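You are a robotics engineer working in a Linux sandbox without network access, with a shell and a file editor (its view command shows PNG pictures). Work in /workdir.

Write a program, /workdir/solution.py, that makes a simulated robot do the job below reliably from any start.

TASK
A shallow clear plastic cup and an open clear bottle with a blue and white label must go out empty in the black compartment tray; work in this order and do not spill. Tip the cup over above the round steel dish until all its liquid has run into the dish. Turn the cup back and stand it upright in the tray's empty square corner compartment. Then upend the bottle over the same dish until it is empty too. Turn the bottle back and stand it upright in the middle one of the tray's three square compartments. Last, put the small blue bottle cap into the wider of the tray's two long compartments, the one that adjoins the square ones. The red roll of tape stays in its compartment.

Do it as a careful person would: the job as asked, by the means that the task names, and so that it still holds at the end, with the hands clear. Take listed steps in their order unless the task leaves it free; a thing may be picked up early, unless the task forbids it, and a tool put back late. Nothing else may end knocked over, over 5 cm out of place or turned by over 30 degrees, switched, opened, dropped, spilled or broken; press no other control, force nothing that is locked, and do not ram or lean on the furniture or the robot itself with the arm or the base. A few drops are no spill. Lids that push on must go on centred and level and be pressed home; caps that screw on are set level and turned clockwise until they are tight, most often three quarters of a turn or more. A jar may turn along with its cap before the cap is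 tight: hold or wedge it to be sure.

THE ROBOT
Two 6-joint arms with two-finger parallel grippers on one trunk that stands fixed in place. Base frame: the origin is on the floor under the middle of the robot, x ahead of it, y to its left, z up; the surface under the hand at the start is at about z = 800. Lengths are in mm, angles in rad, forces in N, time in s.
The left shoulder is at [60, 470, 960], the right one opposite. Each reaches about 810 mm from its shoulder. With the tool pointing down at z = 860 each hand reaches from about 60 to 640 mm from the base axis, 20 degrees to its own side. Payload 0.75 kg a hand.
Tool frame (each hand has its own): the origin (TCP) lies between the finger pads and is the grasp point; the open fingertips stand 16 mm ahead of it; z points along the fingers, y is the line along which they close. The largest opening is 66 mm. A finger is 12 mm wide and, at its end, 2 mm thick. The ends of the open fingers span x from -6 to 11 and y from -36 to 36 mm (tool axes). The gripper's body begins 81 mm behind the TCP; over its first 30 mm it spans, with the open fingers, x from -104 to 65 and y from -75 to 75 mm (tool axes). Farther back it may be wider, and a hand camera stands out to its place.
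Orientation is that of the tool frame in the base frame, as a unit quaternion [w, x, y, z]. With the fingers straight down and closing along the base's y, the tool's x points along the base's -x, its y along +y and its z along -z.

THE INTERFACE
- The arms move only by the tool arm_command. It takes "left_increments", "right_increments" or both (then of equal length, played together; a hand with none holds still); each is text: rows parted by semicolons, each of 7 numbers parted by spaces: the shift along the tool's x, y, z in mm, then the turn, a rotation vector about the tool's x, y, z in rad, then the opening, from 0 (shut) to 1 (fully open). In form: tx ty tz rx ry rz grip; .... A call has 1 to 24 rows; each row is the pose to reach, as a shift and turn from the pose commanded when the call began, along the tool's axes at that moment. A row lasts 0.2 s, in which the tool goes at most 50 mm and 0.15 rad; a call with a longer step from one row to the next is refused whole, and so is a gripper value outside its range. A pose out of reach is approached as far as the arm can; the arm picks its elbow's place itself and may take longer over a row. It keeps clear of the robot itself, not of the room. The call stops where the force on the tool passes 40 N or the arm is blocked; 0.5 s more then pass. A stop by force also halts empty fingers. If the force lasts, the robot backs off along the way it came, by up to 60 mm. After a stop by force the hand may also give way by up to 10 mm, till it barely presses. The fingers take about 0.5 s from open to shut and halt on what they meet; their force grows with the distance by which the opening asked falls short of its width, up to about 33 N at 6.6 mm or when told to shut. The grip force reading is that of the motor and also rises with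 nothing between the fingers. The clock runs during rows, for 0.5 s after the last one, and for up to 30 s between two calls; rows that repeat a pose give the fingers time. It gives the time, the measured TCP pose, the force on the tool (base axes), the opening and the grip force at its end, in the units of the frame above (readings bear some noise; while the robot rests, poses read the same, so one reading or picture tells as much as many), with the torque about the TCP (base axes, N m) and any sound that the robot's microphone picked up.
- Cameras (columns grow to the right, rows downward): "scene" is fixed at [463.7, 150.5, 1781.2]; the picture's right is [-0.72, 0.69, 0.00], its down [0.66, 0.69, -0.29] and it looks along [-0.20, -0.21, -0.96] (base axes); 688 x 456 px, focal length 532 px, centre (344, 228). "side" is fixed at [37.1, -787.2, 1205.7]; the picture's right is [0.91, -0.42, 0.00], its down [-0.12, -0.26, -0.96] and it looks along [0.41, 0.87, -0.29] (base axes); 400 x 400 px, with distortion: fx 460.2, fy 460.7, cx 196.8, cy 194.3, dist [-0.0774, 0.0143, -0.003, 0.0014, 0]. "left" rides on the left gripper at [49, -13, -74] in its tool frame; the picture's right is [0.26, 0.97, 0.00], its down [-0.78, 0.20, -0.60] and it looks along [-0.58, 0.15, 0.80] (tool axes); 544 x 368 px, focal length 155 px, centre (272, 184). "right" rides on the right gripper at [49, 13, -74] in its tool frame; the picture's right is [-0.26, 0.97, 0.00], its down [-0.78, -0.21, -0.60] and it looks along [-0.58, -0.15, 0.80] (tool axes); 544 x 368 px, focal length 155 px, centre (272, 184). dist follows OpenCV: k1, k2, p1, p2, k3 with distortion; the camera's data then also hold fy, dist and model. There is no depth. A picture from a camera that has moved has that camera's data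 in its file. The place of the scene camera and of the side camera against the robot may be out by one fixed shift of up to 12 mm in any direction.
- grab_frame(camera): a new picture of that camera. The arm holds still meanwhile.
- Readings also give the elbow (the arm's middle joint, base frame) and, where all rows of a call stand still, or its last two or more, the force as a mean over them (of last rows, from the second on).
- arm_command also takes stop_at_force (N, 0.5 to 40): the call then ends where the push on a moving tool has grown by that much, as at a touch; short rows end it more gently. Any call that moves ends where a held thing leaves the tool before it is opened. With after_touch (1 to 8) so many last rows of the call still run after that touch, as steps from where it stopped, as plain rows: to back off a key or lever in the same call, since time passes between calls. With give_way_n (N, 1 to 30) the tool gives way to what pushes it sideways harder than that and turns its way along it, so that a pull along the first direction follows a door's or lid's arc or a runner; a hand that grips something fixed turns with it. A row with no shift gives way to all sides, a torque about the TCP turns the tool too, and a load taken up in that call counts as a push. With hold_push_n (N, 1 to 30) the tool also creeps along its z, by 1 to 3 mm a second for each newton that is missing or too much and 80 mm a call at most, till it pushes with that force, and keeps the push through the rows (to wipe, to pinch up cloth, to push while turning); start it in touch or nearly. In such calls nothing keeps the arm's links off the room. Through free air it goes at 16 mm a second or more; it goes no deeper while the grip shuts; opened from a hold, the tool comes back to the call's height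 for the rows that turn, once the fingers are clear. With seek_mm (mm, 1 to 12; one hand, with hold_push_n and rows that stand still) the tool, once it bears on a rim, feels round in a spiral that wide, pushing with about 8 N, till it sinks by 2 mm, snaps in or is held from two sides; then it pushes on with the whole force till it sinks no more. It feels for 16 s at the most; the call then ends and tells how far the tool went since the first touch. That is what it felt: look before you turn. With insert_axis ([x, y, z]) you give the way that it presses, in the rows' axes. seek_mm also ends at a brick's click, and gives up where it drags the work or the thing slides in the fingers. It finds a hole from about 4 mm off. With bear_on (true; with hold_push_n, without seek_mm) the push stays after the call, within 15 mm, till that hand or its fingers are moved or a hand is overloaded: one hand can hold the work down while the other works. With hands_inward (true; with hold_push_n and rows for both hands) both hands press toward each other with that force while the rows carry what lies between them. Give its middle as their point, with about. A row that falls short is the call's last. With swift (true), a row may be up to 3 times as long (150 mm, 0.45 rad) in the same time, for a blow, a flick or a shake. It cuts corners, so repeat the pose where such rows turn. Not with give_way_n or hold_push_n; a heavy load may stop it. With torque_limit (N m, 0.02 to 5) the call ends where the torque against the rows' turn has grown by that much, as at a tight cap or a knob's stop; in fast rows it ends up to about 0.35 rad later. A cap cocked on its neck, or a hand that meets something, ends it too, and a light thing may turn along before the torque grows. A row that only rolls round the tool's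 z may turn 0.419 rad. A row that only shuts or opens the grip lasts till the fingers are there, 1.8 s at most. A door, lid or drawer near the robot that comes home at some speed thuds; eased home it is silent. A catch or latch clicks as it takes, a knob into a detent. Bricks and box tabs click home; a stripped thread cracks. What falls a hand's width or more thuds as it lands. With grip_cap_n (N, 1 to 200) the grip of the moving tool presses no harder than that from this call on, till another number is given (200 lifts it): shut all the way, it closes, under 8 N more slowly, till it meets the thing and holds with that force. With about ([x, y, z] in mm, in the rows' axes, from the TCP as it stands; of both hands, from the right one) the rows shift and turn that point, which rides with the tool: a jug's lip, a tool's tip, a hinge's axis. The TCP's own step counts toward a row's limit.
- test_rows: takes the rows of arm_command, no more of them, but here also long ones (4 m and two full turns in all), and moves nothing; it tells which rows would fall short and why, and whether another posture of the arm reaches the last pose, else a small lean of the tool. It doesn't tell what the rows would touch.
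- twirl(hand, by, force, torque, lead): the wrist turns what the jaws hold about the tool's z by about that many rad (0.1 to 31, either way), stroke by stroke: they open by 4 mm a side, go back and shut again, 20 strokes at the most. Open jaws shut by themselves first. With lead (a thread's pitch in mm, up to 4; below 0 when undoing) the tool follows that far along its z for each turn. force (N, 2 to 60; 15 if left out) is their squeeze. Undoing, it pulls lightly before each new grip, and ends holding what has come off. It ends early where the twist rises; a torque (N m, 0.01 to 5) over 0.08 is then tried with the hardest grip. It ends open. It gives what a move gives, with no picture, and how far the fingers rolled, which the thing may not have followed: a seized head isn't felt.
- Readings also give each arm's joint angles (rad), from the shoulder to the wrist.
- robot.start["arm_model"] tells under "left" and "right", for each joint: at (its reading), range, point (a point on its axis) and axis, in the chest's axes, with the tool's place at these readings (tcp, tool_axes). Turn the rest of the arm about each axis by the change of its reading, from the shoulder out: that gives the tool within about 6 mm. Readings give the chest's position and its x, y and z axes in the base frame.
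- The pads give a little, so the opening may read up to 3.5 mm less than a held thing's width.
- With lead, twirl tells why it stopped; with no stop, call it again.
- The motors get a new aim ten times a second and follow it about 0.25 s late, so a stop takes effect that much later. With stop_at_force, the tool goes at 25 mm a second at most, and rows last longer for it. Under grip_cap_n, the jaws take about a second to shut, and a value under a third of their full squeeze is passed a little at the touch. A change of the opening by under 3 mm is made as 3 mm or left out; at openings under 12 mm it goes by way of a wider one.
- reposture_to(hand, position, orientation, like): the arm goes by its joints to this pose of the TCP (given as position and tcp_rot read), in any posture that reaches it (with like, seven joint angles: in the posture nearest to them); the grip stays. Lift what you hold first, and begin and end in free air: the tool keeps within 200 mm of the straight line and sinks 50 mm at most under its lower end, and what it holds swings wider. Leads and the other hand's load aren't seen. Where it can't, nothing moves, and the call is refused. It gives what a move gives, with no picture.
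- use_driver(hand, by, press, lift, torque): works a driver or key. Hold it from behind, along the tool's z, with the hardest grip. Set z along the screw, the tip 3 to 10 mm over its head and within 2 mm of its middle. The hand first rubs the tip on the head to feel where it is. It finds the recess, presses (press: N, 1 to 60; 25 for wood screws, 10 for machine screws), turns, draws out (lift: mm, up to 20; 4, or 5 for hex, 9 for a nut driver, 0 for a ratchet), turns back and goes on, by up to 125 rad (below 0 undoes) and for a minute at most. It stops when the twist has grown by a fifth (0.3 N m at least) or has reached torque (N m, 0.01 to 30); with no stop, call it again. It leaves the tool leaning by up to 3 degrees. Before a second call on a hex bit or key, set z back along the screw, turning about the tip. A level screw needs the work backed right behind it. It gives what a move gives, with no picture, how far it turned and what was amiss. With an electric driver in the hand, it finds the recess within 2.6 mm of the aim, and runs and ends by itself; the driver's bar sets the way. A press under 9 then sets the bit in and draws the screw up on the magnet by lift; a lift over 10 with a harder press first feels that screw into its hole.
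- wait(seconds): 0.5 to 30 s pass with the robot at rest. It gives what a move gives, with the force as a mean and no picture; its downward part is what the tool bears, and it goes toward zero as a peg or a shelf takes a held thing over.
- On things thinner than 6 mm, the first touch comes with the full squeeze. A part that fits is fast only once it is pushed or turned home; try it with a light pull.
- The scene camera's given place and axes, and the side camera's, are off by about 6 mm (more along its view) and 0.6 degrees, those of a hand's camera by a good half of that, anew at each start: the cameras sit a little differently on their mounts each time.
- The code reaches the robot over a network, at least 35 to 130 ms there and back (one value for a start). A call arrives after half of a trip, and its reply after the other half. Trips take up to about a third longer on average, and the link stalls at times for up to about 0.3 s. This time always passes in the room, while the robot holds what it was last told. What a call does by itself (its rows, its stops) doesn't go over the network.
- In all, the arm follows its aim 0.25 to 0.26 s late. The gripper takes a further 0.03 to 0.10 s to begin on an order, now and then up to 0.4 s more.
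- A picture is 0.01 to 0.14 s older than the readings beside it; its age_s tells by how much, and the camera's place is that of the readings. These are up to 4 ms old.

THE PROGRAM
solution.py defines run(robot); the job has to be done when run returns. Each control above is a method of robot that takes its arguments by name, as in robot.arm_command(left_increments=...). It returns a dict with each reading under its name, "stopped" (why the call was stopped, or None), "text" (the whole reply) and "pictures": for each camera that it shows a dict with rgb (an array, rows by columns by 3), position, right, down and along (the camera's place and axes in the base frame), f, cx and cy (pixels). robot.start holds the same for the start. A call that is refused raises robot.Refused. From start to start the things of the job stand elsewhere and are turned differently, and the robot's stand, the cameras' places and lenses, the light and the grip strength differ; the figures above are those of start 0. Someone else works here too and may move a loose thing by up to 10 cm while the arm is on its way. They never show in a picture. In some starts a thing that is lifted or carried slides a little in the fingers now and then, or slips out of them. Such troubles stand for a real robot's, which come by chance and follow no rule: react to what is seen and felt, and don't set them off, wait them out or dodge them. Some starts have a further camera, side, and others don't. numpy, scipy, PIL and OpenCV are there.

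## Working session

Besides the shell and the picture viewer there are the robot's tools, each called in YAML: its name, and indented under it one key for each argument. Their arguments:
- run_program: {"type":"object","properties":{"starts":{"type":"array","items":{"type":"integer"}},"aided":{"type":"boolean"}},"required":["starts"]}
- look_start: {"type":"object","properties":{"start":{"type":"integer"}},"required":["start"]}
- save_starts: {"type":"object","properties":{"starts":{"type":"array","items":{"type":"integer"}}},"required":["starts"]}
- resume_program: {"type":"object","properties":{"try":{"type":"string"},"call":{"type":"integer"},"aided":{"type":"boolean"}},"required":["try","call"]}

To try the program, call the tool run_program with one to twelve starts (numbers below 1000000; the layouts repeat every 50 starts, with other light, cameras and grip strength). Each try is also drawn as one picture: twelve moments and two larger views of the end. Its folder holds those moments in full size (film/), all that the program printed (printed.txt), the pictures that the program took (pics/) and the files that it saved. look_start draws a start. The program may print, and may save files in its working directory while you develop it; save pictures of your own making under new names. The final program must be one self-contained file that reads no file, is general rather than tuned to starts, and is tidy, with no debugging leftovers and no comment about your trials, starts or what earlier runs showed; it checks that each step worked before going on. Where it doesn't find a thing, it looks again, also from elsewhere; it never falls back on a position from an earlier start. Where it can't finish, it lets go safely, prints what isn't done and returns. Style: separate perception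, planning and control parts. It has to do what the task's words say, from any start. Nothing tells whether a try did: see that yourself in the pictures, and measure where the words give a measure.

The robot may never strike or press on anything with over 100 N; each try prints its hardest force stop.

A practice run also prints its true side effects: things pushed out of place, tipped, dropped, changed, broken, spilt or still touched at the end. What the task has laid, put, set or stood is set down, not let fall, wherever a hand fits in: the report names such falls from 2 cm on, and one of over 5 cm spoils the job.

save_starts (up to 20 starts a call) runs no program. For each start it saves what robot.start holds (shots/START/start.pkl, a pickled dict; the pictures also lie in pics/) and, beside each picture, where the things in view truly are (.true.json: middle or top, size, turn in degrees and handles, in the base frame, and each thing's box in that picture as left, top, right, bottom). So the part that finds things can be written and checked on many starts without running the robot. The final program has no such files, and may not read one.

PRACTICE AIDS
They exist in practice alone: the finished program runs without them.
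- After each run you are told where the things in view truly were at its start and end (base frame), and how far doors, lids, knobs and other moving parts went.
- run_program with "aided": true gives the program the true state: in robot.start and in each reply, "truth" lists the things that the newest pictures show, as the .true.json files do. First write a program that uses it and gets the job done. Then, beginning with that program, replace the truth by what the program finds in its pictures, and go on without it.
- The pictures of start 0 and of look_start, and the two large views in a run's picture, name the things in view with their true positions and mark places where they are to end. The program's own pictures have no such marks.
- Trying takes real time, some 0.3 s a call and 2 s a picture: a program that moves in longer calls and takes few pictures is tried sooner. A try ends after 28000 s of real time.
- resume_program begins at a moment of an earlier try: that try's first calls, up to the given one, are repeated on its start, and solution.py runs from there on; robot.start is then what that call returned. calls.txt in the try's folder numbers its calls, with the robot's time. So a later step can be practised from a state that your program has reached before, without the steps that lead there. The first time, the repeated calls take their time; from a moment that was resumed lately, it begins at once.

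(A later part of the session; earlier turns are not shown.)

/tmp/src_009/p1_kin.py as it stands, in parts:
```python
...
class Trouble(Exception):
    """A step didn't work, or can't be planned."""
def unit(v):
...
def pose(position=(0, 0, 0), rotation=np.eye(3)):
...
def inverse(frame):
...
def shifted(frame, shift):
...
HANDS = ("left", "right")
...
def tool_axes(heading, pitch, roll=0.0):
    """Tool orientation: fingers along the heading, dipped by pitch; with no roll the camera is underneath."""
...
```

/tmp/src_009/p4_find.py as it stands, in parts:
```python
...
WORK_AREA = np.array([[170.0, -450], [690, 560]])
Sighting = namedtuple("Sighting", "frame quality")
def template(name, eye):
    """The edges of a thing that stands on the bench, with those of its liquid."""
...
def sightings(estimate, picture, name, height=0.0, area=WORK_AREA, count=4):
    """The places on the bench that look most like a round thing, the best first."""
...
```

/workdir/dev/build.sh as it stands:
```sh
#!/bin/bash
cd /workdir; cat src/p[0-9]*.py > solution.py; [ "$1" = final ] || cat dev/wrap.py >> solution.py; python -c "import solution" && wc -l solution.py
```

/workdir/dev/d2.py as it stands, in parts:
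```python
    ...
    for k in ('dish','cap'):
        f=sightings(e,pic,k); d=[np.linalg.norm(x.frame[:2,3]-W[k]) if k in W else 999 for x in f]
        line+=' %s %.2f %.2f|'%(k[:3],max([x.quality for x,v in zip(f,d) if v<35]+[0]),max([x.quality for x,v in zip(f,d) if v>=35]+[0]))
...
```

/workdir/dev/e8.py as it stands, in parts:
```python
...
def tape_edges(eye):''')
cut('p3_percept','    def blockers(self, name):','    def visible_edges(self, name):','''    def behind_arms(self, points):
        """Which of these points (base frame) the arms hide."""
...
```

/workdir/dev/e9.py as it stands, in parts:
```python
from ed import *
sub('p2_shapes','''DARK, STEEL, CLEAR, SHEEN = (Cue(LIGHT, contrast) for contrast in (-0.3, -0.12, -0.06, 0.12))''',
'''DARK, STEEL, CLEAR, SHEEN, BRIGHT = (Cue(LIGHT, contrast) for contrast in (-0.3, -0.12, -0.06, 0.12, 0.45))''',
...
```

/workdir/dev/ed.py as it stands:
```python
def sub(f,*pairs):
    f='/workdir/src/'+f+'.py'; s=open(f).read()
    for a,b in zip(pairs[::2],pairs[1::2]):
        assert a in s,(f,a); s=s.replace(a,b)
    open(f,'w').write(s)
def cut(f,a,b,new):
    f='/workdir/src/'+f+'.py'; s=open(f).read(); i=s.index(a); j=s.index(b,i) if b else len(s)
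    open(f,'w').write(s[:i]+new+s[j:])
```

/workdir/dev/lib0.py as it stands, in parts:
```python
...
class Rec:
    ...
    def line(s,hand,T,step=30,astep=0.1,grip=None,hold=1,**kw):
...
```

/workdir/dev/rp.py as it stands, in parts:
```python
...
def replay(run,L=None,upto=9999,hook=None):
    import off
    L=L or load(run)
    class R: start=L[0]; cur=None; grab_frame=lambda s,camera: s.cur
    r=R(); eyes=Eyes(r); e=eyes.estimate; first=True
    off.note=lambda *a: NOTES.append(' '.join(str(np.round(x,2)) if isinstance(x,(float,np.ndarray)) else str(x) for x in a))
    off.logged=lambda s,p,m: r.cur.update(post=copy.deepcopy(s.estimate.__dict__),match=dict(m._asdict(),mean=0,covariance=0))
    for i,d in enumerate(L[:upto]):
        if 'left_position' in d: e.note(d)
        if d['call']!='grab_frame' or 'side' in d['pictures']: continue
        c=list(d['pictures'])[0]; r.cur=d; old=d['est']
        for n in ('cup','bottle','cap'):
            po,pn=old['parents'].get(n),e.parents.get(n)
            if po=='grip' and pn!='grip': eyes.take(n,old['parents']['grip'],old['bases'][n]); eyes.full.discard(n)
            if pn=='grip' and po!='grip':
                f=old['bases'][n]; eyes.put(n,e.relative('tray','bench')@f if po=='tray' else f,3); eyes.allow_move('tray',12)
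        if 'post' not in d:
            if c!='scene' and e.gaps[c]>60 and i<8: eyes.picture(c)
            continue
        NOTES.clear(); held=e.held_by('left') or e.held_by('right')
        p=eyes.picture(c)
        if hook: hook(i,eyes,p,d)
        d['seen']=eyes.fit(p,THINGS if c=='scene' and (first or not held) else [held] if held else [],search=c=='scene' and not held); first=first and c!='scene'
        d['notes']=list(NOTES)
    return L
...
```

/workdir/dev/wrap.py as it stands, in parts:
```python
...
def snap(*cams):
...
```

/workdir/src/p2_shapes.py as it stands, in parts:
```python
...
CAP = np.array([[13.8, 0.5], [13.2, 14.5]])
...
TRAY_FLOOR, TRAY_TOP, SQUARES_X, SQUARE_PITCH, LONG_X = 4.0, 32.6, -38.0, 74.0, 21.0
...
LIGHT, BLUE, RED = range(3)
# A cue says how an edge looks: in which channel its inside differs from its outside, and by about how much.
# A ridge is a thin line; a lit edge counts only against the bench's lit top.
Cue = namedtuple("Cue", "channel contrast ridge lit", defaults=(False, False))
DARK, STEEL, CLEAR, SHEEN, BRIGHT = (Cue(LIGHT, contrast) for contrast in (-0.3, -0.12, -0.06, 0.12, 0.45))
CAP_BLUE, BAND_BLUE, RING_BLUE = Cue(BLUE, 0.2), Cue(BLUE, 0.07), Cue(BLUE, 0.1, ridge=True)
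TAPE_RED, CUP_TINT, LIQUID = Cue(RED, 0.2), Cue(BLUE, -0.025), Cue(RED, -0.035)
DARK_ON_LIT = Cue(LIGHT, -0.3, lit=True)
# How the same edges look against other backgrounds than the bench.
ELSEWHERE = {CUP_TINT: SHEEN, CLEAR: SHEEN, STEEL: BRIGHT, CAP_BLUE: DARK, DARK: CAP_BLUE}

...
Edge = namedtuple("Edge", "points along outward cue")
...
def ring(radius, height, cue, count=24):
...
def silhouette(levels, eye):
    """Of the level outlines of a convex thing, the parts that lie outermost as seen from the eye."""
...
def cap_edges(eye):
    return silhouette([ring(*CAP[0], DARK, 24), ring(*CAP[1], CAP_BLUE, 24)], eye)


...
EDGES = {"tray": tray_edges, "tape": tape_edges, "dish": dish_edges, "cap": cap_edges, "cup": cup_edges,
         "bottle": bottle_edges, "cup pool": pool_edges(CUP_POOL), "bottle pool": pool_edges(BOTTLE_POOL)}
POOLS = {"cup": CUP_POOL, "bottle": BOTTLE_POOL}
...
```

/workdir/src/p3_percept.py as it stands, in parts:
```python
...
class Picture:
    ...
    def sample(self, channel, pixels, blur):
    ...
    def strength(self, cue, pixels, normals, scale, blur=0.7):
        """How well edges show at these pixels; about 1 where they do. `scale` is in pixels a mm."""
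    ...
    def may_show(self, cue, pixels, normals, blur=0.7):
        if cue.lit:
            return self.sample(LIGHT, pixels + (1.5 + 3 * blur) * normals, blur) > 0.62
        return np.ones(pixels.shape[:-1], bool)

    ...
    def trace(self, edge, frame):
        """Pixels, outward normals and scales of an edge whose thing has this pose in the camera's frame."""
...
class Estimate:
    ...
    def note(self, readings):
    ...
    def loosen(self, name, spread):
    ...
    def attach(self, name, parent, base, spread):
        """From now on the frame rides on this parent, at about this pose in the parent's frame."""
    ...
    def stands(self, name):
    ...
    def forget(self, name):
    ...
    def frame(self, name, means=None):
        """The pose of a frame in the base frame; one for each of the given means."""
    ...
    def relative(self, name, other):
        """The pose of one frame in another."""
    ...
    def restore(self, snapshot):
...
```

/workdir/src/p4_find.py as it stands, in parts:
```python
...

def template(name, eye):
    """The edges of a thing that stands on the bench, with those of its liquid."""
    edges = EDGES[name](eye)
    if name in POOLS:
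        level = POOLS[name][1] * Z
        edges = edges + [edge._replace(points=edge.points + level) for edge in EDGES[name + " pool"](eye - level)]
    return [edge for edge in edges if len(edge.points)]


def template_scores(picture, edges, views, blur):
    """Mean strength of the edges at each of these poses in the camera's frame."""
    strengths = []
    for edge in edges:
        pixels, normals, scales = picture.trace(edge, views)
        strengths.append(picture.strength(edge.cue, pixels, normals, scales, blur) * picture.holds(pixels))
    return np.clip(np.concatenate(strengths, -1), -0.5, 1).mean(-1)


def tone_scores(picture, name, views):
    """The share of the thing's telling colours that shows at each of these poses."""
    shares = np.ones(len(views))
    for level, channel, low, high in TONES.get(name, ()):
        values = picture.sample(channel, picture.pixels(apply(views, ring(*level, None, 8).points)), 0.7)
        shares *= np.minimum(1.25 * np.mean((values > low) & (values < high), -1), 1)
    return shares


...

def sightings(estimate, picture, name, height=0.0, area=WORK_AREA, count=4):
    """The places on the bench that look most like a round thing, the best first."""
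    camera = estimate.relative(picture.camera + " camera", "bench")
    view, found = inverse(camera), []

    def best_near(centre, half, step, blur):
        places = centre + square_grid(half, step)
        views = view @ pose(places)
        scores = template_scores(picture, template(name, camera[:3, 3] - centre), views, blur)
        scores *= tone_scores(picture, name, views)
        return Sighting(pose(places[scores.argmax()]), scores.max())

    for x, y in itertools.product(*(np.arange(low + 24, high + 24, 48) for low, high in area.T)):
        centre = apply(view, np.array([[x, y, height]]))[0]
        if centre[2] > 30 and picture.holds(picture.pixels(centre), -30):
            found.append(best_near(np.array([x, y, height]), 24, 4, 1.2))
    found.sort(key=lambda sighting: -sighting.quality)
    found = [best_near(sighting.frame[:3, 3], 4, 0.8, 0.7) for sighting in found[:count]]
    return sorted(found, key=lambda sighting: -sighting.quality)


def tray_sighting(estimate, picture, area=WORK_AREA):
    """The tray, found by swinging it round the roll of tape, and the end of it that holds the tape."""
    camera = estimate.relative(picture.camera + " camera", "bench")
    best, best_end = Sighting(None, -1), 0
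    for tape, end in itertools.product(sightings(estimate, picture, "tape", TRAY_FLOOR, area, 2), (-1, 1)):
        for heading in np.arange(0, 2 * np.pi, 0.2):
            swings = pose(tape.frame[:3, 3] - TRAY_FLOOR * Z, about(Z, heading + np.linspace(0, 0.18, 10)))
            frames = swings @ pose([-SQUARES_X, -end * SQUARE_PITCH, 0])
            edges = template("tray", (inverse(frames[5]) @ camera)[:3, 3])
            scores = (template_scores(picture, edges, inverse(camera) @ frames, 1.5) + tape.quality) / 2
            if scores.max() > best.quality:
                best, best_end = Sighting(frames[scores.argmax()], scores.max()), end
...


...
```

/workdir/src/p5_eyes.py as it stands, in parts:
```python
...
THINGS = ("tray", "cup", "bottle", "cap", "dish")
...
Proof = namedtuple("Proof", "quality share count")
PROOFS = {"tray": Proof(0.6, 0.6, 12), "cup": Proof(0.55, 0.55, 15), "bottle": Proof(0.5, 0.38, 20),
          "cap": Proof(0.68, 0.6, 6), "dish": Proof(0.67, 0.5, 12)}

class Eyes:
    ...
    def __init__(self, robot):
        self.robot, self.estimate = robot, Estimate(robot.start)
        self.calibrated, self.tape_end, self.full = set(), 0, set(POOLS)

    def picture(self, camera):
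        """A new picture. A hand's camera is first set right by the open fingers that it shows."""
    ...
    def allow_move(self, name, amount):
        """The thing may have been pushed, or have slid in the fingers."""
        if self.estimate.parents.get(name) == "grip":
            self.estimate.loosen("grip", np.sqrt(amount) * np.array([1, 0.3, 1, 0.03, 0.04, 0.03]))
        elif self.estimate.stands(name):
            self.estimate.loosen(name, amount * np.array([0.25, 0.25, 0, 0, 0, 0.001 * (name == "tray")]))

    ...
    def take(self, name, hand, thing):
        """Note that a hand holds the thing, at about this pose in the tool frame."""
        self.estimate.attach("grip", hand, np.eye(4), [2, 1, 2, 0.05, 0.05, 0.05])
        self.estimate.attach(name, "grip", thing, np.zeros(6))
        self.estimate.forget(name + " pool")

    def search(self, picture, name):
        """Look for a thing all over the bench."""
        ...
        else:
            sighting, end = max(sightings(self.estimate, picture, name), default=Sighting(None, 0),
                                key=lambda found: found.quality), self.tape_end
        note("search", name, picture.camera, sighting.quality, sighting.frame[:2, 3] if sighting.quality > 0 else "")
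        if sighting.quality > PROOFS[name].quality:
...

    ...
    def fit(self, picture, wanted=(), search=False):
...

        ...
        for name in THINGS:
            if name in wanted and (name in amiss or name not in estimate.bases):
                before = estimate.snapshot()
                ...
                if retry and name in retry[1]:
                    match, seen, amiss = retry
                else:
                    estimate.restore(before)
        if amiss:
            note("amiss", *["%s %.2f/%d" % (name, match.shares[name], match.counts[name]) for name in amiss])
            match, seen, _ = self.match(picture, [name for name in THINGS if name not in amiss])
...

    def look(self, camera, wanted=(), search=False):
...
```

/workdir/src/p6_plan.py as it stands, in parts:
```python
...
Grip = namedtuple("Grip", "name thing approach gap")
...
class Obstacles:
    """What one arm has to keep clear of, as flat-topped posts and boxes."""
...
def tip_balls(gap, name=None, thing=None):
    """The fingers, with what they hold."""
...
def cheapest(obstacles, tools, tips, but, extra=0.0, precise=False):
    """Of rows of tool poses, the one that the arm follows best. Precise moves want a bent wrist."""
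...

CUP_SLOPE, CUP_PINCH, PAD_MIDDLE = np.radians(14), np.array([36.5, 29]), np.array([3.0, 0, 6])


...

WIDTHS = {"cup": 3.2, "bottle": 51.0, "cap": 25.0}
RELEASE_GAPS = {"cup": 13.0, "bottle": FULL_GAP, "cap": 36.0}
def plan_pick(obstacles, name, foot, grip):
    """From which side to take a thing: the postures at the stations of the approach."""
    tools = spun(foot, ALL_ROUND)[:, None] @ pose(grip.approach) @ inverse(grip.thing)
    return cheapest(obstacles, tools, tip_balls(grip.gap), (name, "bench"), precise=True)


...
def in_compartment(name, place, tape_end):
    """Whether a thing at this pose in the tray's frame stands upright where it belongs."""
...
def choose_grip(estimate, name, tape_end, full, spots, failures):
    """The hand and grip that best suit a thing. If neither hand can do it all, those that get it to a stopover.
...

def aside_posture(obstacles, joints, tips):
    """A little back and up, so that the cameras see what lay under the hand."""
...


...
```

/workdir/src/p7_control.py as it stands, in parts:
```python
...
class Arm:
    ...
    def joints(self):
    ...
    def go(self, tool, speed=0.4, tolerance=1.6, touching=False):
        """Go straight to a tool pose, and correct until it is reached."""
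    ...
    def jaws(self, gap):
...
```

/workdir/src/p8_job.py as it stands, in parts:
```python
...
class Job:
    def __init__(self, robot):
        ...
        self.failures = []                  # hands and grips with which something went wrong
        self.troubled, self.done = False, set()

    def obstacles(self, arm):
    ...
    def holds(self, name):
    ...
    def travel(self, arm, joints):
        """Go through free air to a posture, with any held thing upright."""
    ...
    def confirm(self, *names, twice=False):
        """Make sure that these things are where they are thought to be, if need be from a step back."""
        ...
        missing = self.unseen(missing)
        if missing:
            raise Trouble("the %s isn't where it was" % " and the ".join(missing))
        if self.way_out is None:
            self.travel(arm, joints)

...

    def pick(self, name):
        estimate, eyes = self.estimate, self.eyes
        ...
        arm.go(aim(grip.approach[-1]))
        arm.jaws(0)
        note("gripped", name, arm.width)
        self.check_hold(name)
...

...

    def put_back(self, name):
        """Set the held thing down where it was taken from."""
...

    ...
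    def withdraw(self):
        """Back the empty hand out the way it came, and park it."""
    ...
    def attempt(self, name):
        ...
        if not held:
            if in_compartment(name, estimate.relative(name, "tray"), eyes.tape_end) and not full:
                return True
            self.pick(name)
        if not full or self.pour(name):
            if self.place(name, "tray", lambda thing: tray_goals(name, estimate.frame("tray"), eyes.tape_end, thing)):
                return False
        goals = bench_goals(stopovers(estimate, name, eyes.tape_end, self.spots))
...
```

View /workdir/dev/m1.png

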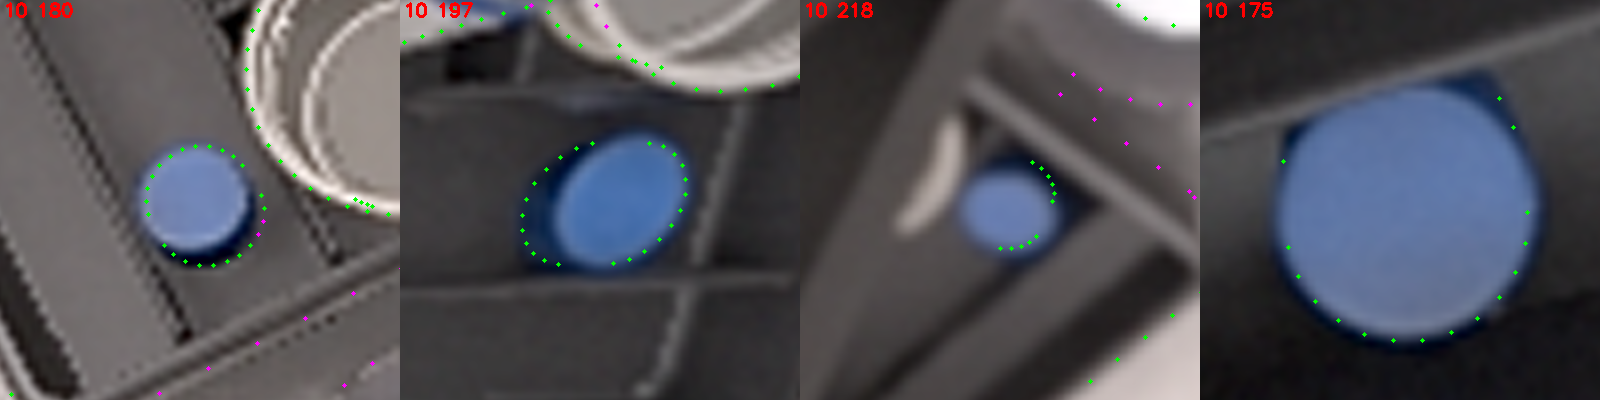

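```bash
cd /workdir/dev; cat > e10.py <<'E'
from ed import *
sub('p2_shapes','''# A ridge is a thin line; a lit edge counts only against the bench's lit top.
Cue = namedtuple("Cue", "channel contrast ridge lit", defaults=(False, False))''','''# A ridge is a thin line. An edge with `lit` counts only against a background that is at least so bright.
Cue = namedtuple("Cue", "channel contrast ridge lit", defaults=(False, 0))''',
'''DARK_ON_LIT = Cue(LIGHT, -0.3, lit=True)''','''DARK_ON_LIT, CAP_FOOT = Cue(LIGHT, -0.3, lit=0.62), Cue(LIGHT, -0.3, lit=0.42)''',
'''    return silhouette([ring(*CAP[0], DARK, 24), ring(*CAP[1], CAP_BLUE, 24)], eye)''',
'''    foot, top = silhouette([ring(*CAP[0], CAP_FOOT, 24), ring(*CAP[1], CAP_BLUE, 24)], eye)
    brim = Edge(foot.outward * CAP[1, 0] + CAP[1, 1] * Z, foot.along, foot.outward, SHEEN)
    return [foot, top, brim] if eye[2] > CAP[1, 1] + 20 else [foot, top]''')
sub('p3_percept','''normals, blur) > 0.62''','''normals, blur) > cue.lit''')
sub('p5_eyes','''        self.estimate.attach("grip", hand, np.eye(4), [2, 1, 2, 0.05, 0.05, 0.05])
        self.estimate.attach(name, "grip", thing, np.zeros(6))''','''        grip = pose(rotation=thing[:3, :3])
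        self.estimate.attach("grip", hand, grip, [2.5, 1, 2, 0.05, 0.05, 0])
        self.estimate.attach(name, "grip", inverse(grip) @ thing, np.zeros(6))''',
'''np.array([1, 0.3, 1, 0.03, 0.04, 0.03])''','''np.array([1.2, 0.3, 1, 0.03, 0.04, 0])''',
'''"""Note that a hand holds the thing, at about this pose in the tool frame."""''','''"""Note that a hand holds the thing, at about this pose in the tool frame. Its spin doesn't matter."""''')
sub('p6_plan','''WIDTHS = {"cup": 3.2''','''def presses():
    """The ways to bring the shut fingers just above the cup's floor."""
    for pitch in np.radians([90, 80, 70, 62]):
        axes = tool_axes(0, pitch)
        tool = pose([25 * np.cos(pitch), 0, 12] - axes @ FINGERTIP, axes)
        yield Grip(("press", pitch), inverse(tool), np.array([[-20, 0, 70], [0, 0, 35], [0, 0, 0]]), 0.0)


WIDTHS = {"cup": 3.2''',
'''CUP_SLOPE, CUP_PINCH, PAD_MIDDLE = np.radians(14), np.array([36.5, 29]), np.array([3.0, 0, 6])
''','''CUP_SLOPE, CUP_PINCH = np.radians(14), np.array([36.5, 29])
PAD_MIDDLE, FINGERTIP = np.array([3.0, 0, 6]), np.array([5.0, 0, 17.5])
''',
'''    return cheapest(obstacles, tools, tip_balls(grip.gap), (name, "bench"), precise=True)''',
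'''    touched = (name, "bench") if grip.gap else (name, "bench", "tray")
    return cheapest(obstacles, tools, tip_balls(grip.gap), touched, precise=True)''',
'''def aside_posture(''','''def choose_press(estimate, failures):
    """The hand and its orientation for pressing the cup home."""
    def cost(hand, press):
        plan = plan_pick(Obstacles(estimate, hand), "cup", estimate.frame("cup")[:3, 3], press)
        return plan.cost + 2 * np.cos(press.name[1]) + failures.count((hand, press.name))
    return min(itertools.product(HANDS, presses()), key=lambda option: cost(*option))


def aside_posture(''')
cut('p8_job','    def pick(self, name):','        arm.jaws(0)\n','''    def approach(self, name, hand, grip):
        """Bring a hand to a thing, and correct its aim at each station."""
        estimate, arm = self.estimate, self.arms[hand]
        self.arm, self.grip = arm, grip
        note("errand", name, hand, np.degrees(np.arcsin(-grip.thing[2, 2])))
        self.eyes.look(hand)
        plan = plan_pick(self.obstacles(arm), name, estimate.frame(name)[:3, 3], grip)
        if np.isinf(plan.cost):
            raise Trouble("the %s hand can't get at the %s" % (hand, name))
        axes = (plan.tool[-1] @ grip.thing)[:3, :3]

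        def aim(station):
            return pose(estimate.frame(name)[:3, 3] + axes @ station, axes) @ inverse(grip.thing)

        self.travel(arm, plan.joints[0])
        self.confirm(name)
        arm.jaws(grip.gap)
        self.way_out = axes @ unit(grip.approach[1])
        for station in grip.approach[1:]:
            arm.go(aim(station))
            self.confirm(name)
        arm.go(aim(grip.approach[-1]))

    def pick(self, name):
        eyes = self.eyes
        hand, grip = choose_grip(self.estimate, name, eyes.tape_end, name in eyes.full, self.spots, self.failures)
        self.approach(name, hand, grip)
        arm = self.arm
''')
sub('p8_job','''    def put_back(self, name):''','''    def seat_cup(self):
        """The cup is a tight fit and may catch on the tray's walls: press it lightly onto the floor."""
        self.approach("cup", *choose_press(self.estimate, self.failures))
        arm = self.arm
        depth = 12 + self.estimate.relative("cup", "tray")[2, 3] - TRAY_FLOOR + 6
        arm.go(shifted(arm.tool, -depth * Z), touching=True)
        snap(arm.hand)
        self.seated = True
        self.eyes.allow_move("cup", 8)
        self.withdraw()

    def put_back(self, name):''',
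'''        self.troubled, self.done = False, set()''','''        self.troubled, self.seated, self.done = False, False, set()''',
'''            if in_compartment(name, estimate.relative(name, "tray"), eyes.tape_end) and not full:
                return True
''','''            if in_compartment(name, estimate.relative(name, "tray"), eyes.tape_end) and not full:
                if name != "cup" or self.seated:
                    return True
                self.seat_cup()
                return False
''')
sub('p5_eyes','''            self.estimate.loosen(name, amount * np.array([0.25, 0.25, 0, 0, 0, 0.001 * (name == "tray")]))''',
'''            settle = self.estimate.parents[name] == "tray"
            spread = [0.25, 0.25, 0.25 * settle, 0.005 * settle, 0.005 * settle, 0.001 * (name == "tray")]
            self.estimate.loosen(name, amount * np.array(spread))''')
E
python e10.py; ./build.sh; export OMP_NUM_THREADS=1 OPENBLAS_NUM_THREADS=1; sed -i "s/eyes.take(n,old\['parents'\]\['grip'\],old\['bases'\]\[n\])/eyes.take(n,old['parents']['grip'],old['bases']['grip']@old['bases'][n])/" rp.py; (python rp.py 010_start10 130 230 | grep -o '^[0-9]* .\|cap[^a-z]*' | tr '\n' ' ' > /tmp/a.txt & python rp.py 010_start11 140 230 | grep -o '^[0-9]* .\|cap[^a-z]*' | tr '\n' ' ' > /tmp/b.txt; wait); cat /tmp/a.txt; echo; cat /tmp/b.txt; (python d2.py 0 > d0.txt & python d2.py 1 > d1.txt; wait); echo; cat d0.txt d1.txt | grep -o 'cap.*|' | awk '{print $2}' | sort | head -5 | tr '\n' ' '; cat d0.txt d1.txt | grep -o 'cap.*|' | awk '{print $3}' | sort | tail -5 | tr '\n' ' '
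```

```text
1771 solution.py
133 s cap 0.84/37[-4,1,-1]  134 s cap 0.84/37[-4,1,-1]  136 r cap 0.80/10  139 r cap 0.83/36  145 r cap 0.68/34  149 r cap 0.88/24  154 r cap* 0.69/16[-6,-1,-1] 156 r cap* 0.76/21[-6,0,-1] 159 r cap* 1.00/13[-3,1,2] 161 s cap* 0.80/10[-4,1,1] 164 r cap* 1.00/12[-4,1,1] 165 s cap* 0.67/6[-5,1,0] 169 r cap* 1.00/12[-6,1,0] 170 s cap 0.38 0.56  cap 0.38/8 175 r cap 0.92/24[-4,1,3] 180 s cap 1.00/24[-4,1,1] 185 l 187 l 189 l 191 l cap 0.82/11[-4,2,1] 195 r 197 r cap 1.00/24[-4,1,1] 199 s cap 1.00/24[-4,2,1] 203 s cap 1.00/24[-4,2,1] 207 s cap 1.00/24[-4,2,1] 212 l 214 l 216 l 218 l cap 0.64/11[-4,2,1] 224 r 226 r cap 1.00/24[-4,1,1] 
141 l 145 s cap 0 N 146 s cap 0 N 148 l 151 l 154 l 158 l 162 l cap* 1.00/21[-5,0,0] 165 l cap* 0.87/23[-5,-1,0] 168 l cap* 0.88/24[-4,0,1] 169 s 173 l cap* 0.86/22[-4,-1,2] 174 s 176 l cap* 0.86/22[-4,-1,2] 181 l cap 0.91/35  185 s cap 0.63/38[-3,0,0]  187 r cap 0.83/12  190 r cap 0.89/35  194 r cap 0.66/35  197 r cap 0.88/24  202 r cap* 0.64/14[-3,-3,1] 204 r cap* 0.76/21[-4,-2,1] 208 r cap* 1.00/12[-3,-1,2] 209 s cap* 1.00/6[-5,-1,1] 212 r cap* 1.00/12[-5,-1,1] 213 s cap* 1.00/5[-6,-1,0] 216 r cap* 1.00/12[-6,-1,0] 221 r cap 1.00/24[-4,-1,4] 225 s cap 1.00/24[-5,-1,3] 226 s cap 1.00/24[-5,-2,3] 227 s cap 1.00/24[-5,-2,3] 228 s cap 1.00/24[-5,-2,3] 
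0.00 0.10 0.24 0.25 0.28 0.46| 0.52| 0.54| 0.56| 0.57| 
```

```bash
cd /workdir/dev; cat > e11.py <<'E'
from ed import *
sub('p2_shapes','''# A ridge is a thin line. An edge with `lit` counts only against a background that is at least so bright.
Cue = namedtuple("Cue", "channel contrast ridge lit", defaults=(False, 0))''','''# A ridge is a thin line. An edge with a ground counts only where its outside's brightness lies in that range.
Cue = namedtuple("Cue", "channel contrast ridge ground", defaults=(False, None))''',
'''DARK_ON_LIT, CAP_FOOT = Cue(LIGHT, -0.3, lit=0.62), Cue(LIGHT, -0.3, lit=0.42)''',
'''DARK_ON_LIT = DARK._replace(ground=(0.62, 9))
CAP_FOOT, CAP_BRIM = DARK._replace(ground=(0.4, 9)), Cue(BLUE, 0.12, ground=(0, 0.33))''','foot.outward, SHEEN)','foot.outward, CAP_BRIM)',
'DARK: CAP_BLUE}','DARK: CAP_BLUE, CAP_FOOT: CAP_BLUE}')
sub('p3_percept','''        if cue.lit:
            return self.sample(LIGHT, pixels + (1.5 + 3 * blur) * normals, blur) > cue.lit
''','''        if cue.ground:
            ground = self.sample(LIGHT, pixels + (1.5 + 3 * blur) * normals, blur)
            return (ground > cue.ground[0]) & (ground < cue.ground[1])
''')
cut('p4_find','    strengths = []\n','def tone_scores','''    total, count = 0, 0
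    for edge in edges:
        pixels, normals, scales = picture.trace(edge, views)
        strengths = picture.strength(edge.cue, pixels, normals, scales, blur) * picture.holds(pixels)
        total = total + np.clip(strengths, -0.5, 1).sum(-1)
        count = count + picture.may_show(edge.cue, pixels, normals, blur).sum(-1)
    return total / np.maximum(count, 20)


''')
E
python e11.py; ./build.sh; export OMP_NUM_THREADS=1 OPENBLAS_NUM_THREADS=1; (python rp.py 010_start10 130 230 | grep -o '^[0-9]* .\|cap[^a-z[]*' | tr '\n' ' ' > /tmp/a.txt & python rp.py 010_start11 140 230 | grep -o '^[0-9]* .\|cap[^a-z[]*' | tr '\n' ' ' > /tmp/b.txt; wait); cat /tmp/a.txt; echo; cat /tmp/b.txt; (python d2.py 0 > d0.txt & python d2.py 1 > d1.txt; wait); echo; cat d0.txt d1.txt | grep -o 'cap.*|' | awk '{print $2}' | sort | head -5 | tr '\n' ' '; cat d0.txt d1.txt | grep -o 'cap.*|' | awk '{print $3}' | sort | tail -5 | tr '\n' ' '
```

```text
1775 solution.py
133 s cap 0.96/24 134 s cap 0.96/24 136 r cap 1.00/8  139 r cap 1.00/30  145 r cap 0.80/30  149 r cap 0.88/26  154 r cap* 0.69/16 156 r cap* 0.79/19 159 r cap* 0.75/20 161 s cap* 0.62/8 164 r cap* 0.75/20 165 s cap 0.0 1.0  cap 0.00/2 169 r cap* 0.87/15 170 s cap 0.5 1.0  cap 0.50/4 175 r cap 1.00/24 180 s cap 1.00/25 185 l 187 l 189 l 191 l cap 0.82/11 195 r 197 r cap 0.87/31 199 s cap 1.00/25 203 s cap 1.00/25 207 s cap 1.00/25 212 l 214 l 216 l 218 l cap 0.64/11 224 r 226 r cap 0.87/31 
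141 l 145 s cap 1.00/24 146 s cap 1.00/24 148 l cap 1.00/31  151 l cap 1.00/29  154 l cap 1.00/27  158 l cap 1.00/29  162 l cap* 0.71/21 165 l cap* 0.95/19 168 l cap* 0.81/21 169 s 173 l cap* 0.89/19 174 s 176 l cap* 0.77/22 181 l cap 0.97/29  185 s cap 1.00/24 187 r cap 1.00/10  190 r cap 1.00/31  194 r cap 0.87/30  197 r cap 1.00/26  202 r cap* 0.71/17 204 r cap* 0.80/20 208 r cap* 0.76/21 209 s cap* 0.89/9 212 r cap* 0.75/20 213 s cap* 1.00/4 216 r cap* 0.85/13 221 r cap 1.00/26 225 s cap 1.00/28 226 s cap 1.00/29 227 s cap 1.00/28 228 s cap 1.00/29 
0.70 0.75 0.79 0.79 0.81 0.64| 0.65| 0.65| 0.66| 0.67| 
```

```bash
cd /workdir/dev; cat > e12.py <<'E'
from ed import *
sub('p4_find','''def template(name, eye):
    """The edges of a thing that stands on the bench, with those of its liquid."""
    edges = EDGES[name](eye)
    if name in POOLS:''','''def template(name, eye, full=False):
    """The edges of a thing that stands on the bench, with those of its liquid."""
    edges = EDGES[name](eye)
    if full:''','''def sightings(estimate, picture, name, height=0.0, area=WORK_AREA, count=4):''','''def sightings(estimate, picture, name, full=False, height=0.0, count=4):''',
'template(name, camera[:3, 3] - centre)','template(name, camera[:3, 3] - centre, full)','for low, high in area.T','for low, high in WORK_AREA.T',
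'def tray_sighting(estimate, picture, area=WORK_AREA):','def tray_sighting(estimate, picture):','"tape", TRAY_FLOOR, area, 2)','"tape", height=TRAY_FLOOR, count=2)')
sub('p5_eyes','''        self.calibrated, self.tape_end, self.full = set(), 0, set(POOLS)
''','''        self.tape_end = 0               # which end of the tray holds the tape
        self.full = set(POOLS)          # the things that hold liquid
        self.lost = set(THINGS)         # those to be searched for
        self.calibrated = set()         # the hands whose cameras have been set right
''','''            sighting, end = max(sightings(self.estimate, picture, name), default=Sighting(None, 0),
                                key=lambda found: found.quality), self.tape_end
''','''            found = sightings(self.estimate, picture, name, name in self.full)
            sighting, end = found[0] if found else Sighting(None, 0), self.tape_end
''','''(name in amiss or name not in estimate.bases):''','''(name in amiss or search and name in self.lost):''',
'''                    match, seen, amiss = retry
                else:
                    estimate.restore(before)
''','''                    match, seen, amiss = retry
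                    self.lost.discard(name)
                else:
                    estimate.restore(before)
''','Proof(0.68, 0.6, 6)','Proof(0.68, 0.55, 6)',
'''        self.estimate.forget(name + " pool")
''','''        self.estimate.forget(name + " pool")
        self.lost.discard(name)
''')
sub('p8_job','''        if missing:
            raise Trouble("the %s isn't where it was"''','''        if missing:
            self.eyes.lost |= {name for name in missing if self.estimate.stands(name)}
            raise Trouble("the %s isn't where it was"''')
E
python e12.py; ./build.sh; sed -i 's/f=sightings(e,pic,k)/f=sightings(e,pic,k,k in POOLS)/' d2.py; export OMP_NUM_THREADS=1 OPENBLAS_NUM_THREADS=1; python rp.py 010_start12 0 30 | cut -c1-150
```

```text
1781 solution.py
3 s  tra 1.00/62 cup 1.00/48[-1,-10,1] bot 0.96/71[-2,-10,0] cap 1.00/24[-3,-10,0] dis 0.95/56[-2,-9,0] retry tray 0 1.0 retry cup 0 1.0 retry bottle 
15 l  cup 0.65/26 bot 0.61/88 cap 1.00/31 
17 l  cup 0.93/72 bot 0.62/63 
20 l  cup 0.97/65 bot 0.50/2 
22 l  cup 0.97/60 bot 0.50/4 
26 l  cup* 0.93/43[0,-7,-1]t3/2 
28 l  cup* 1.00/43[-1,-7,-1]t2/2 
```

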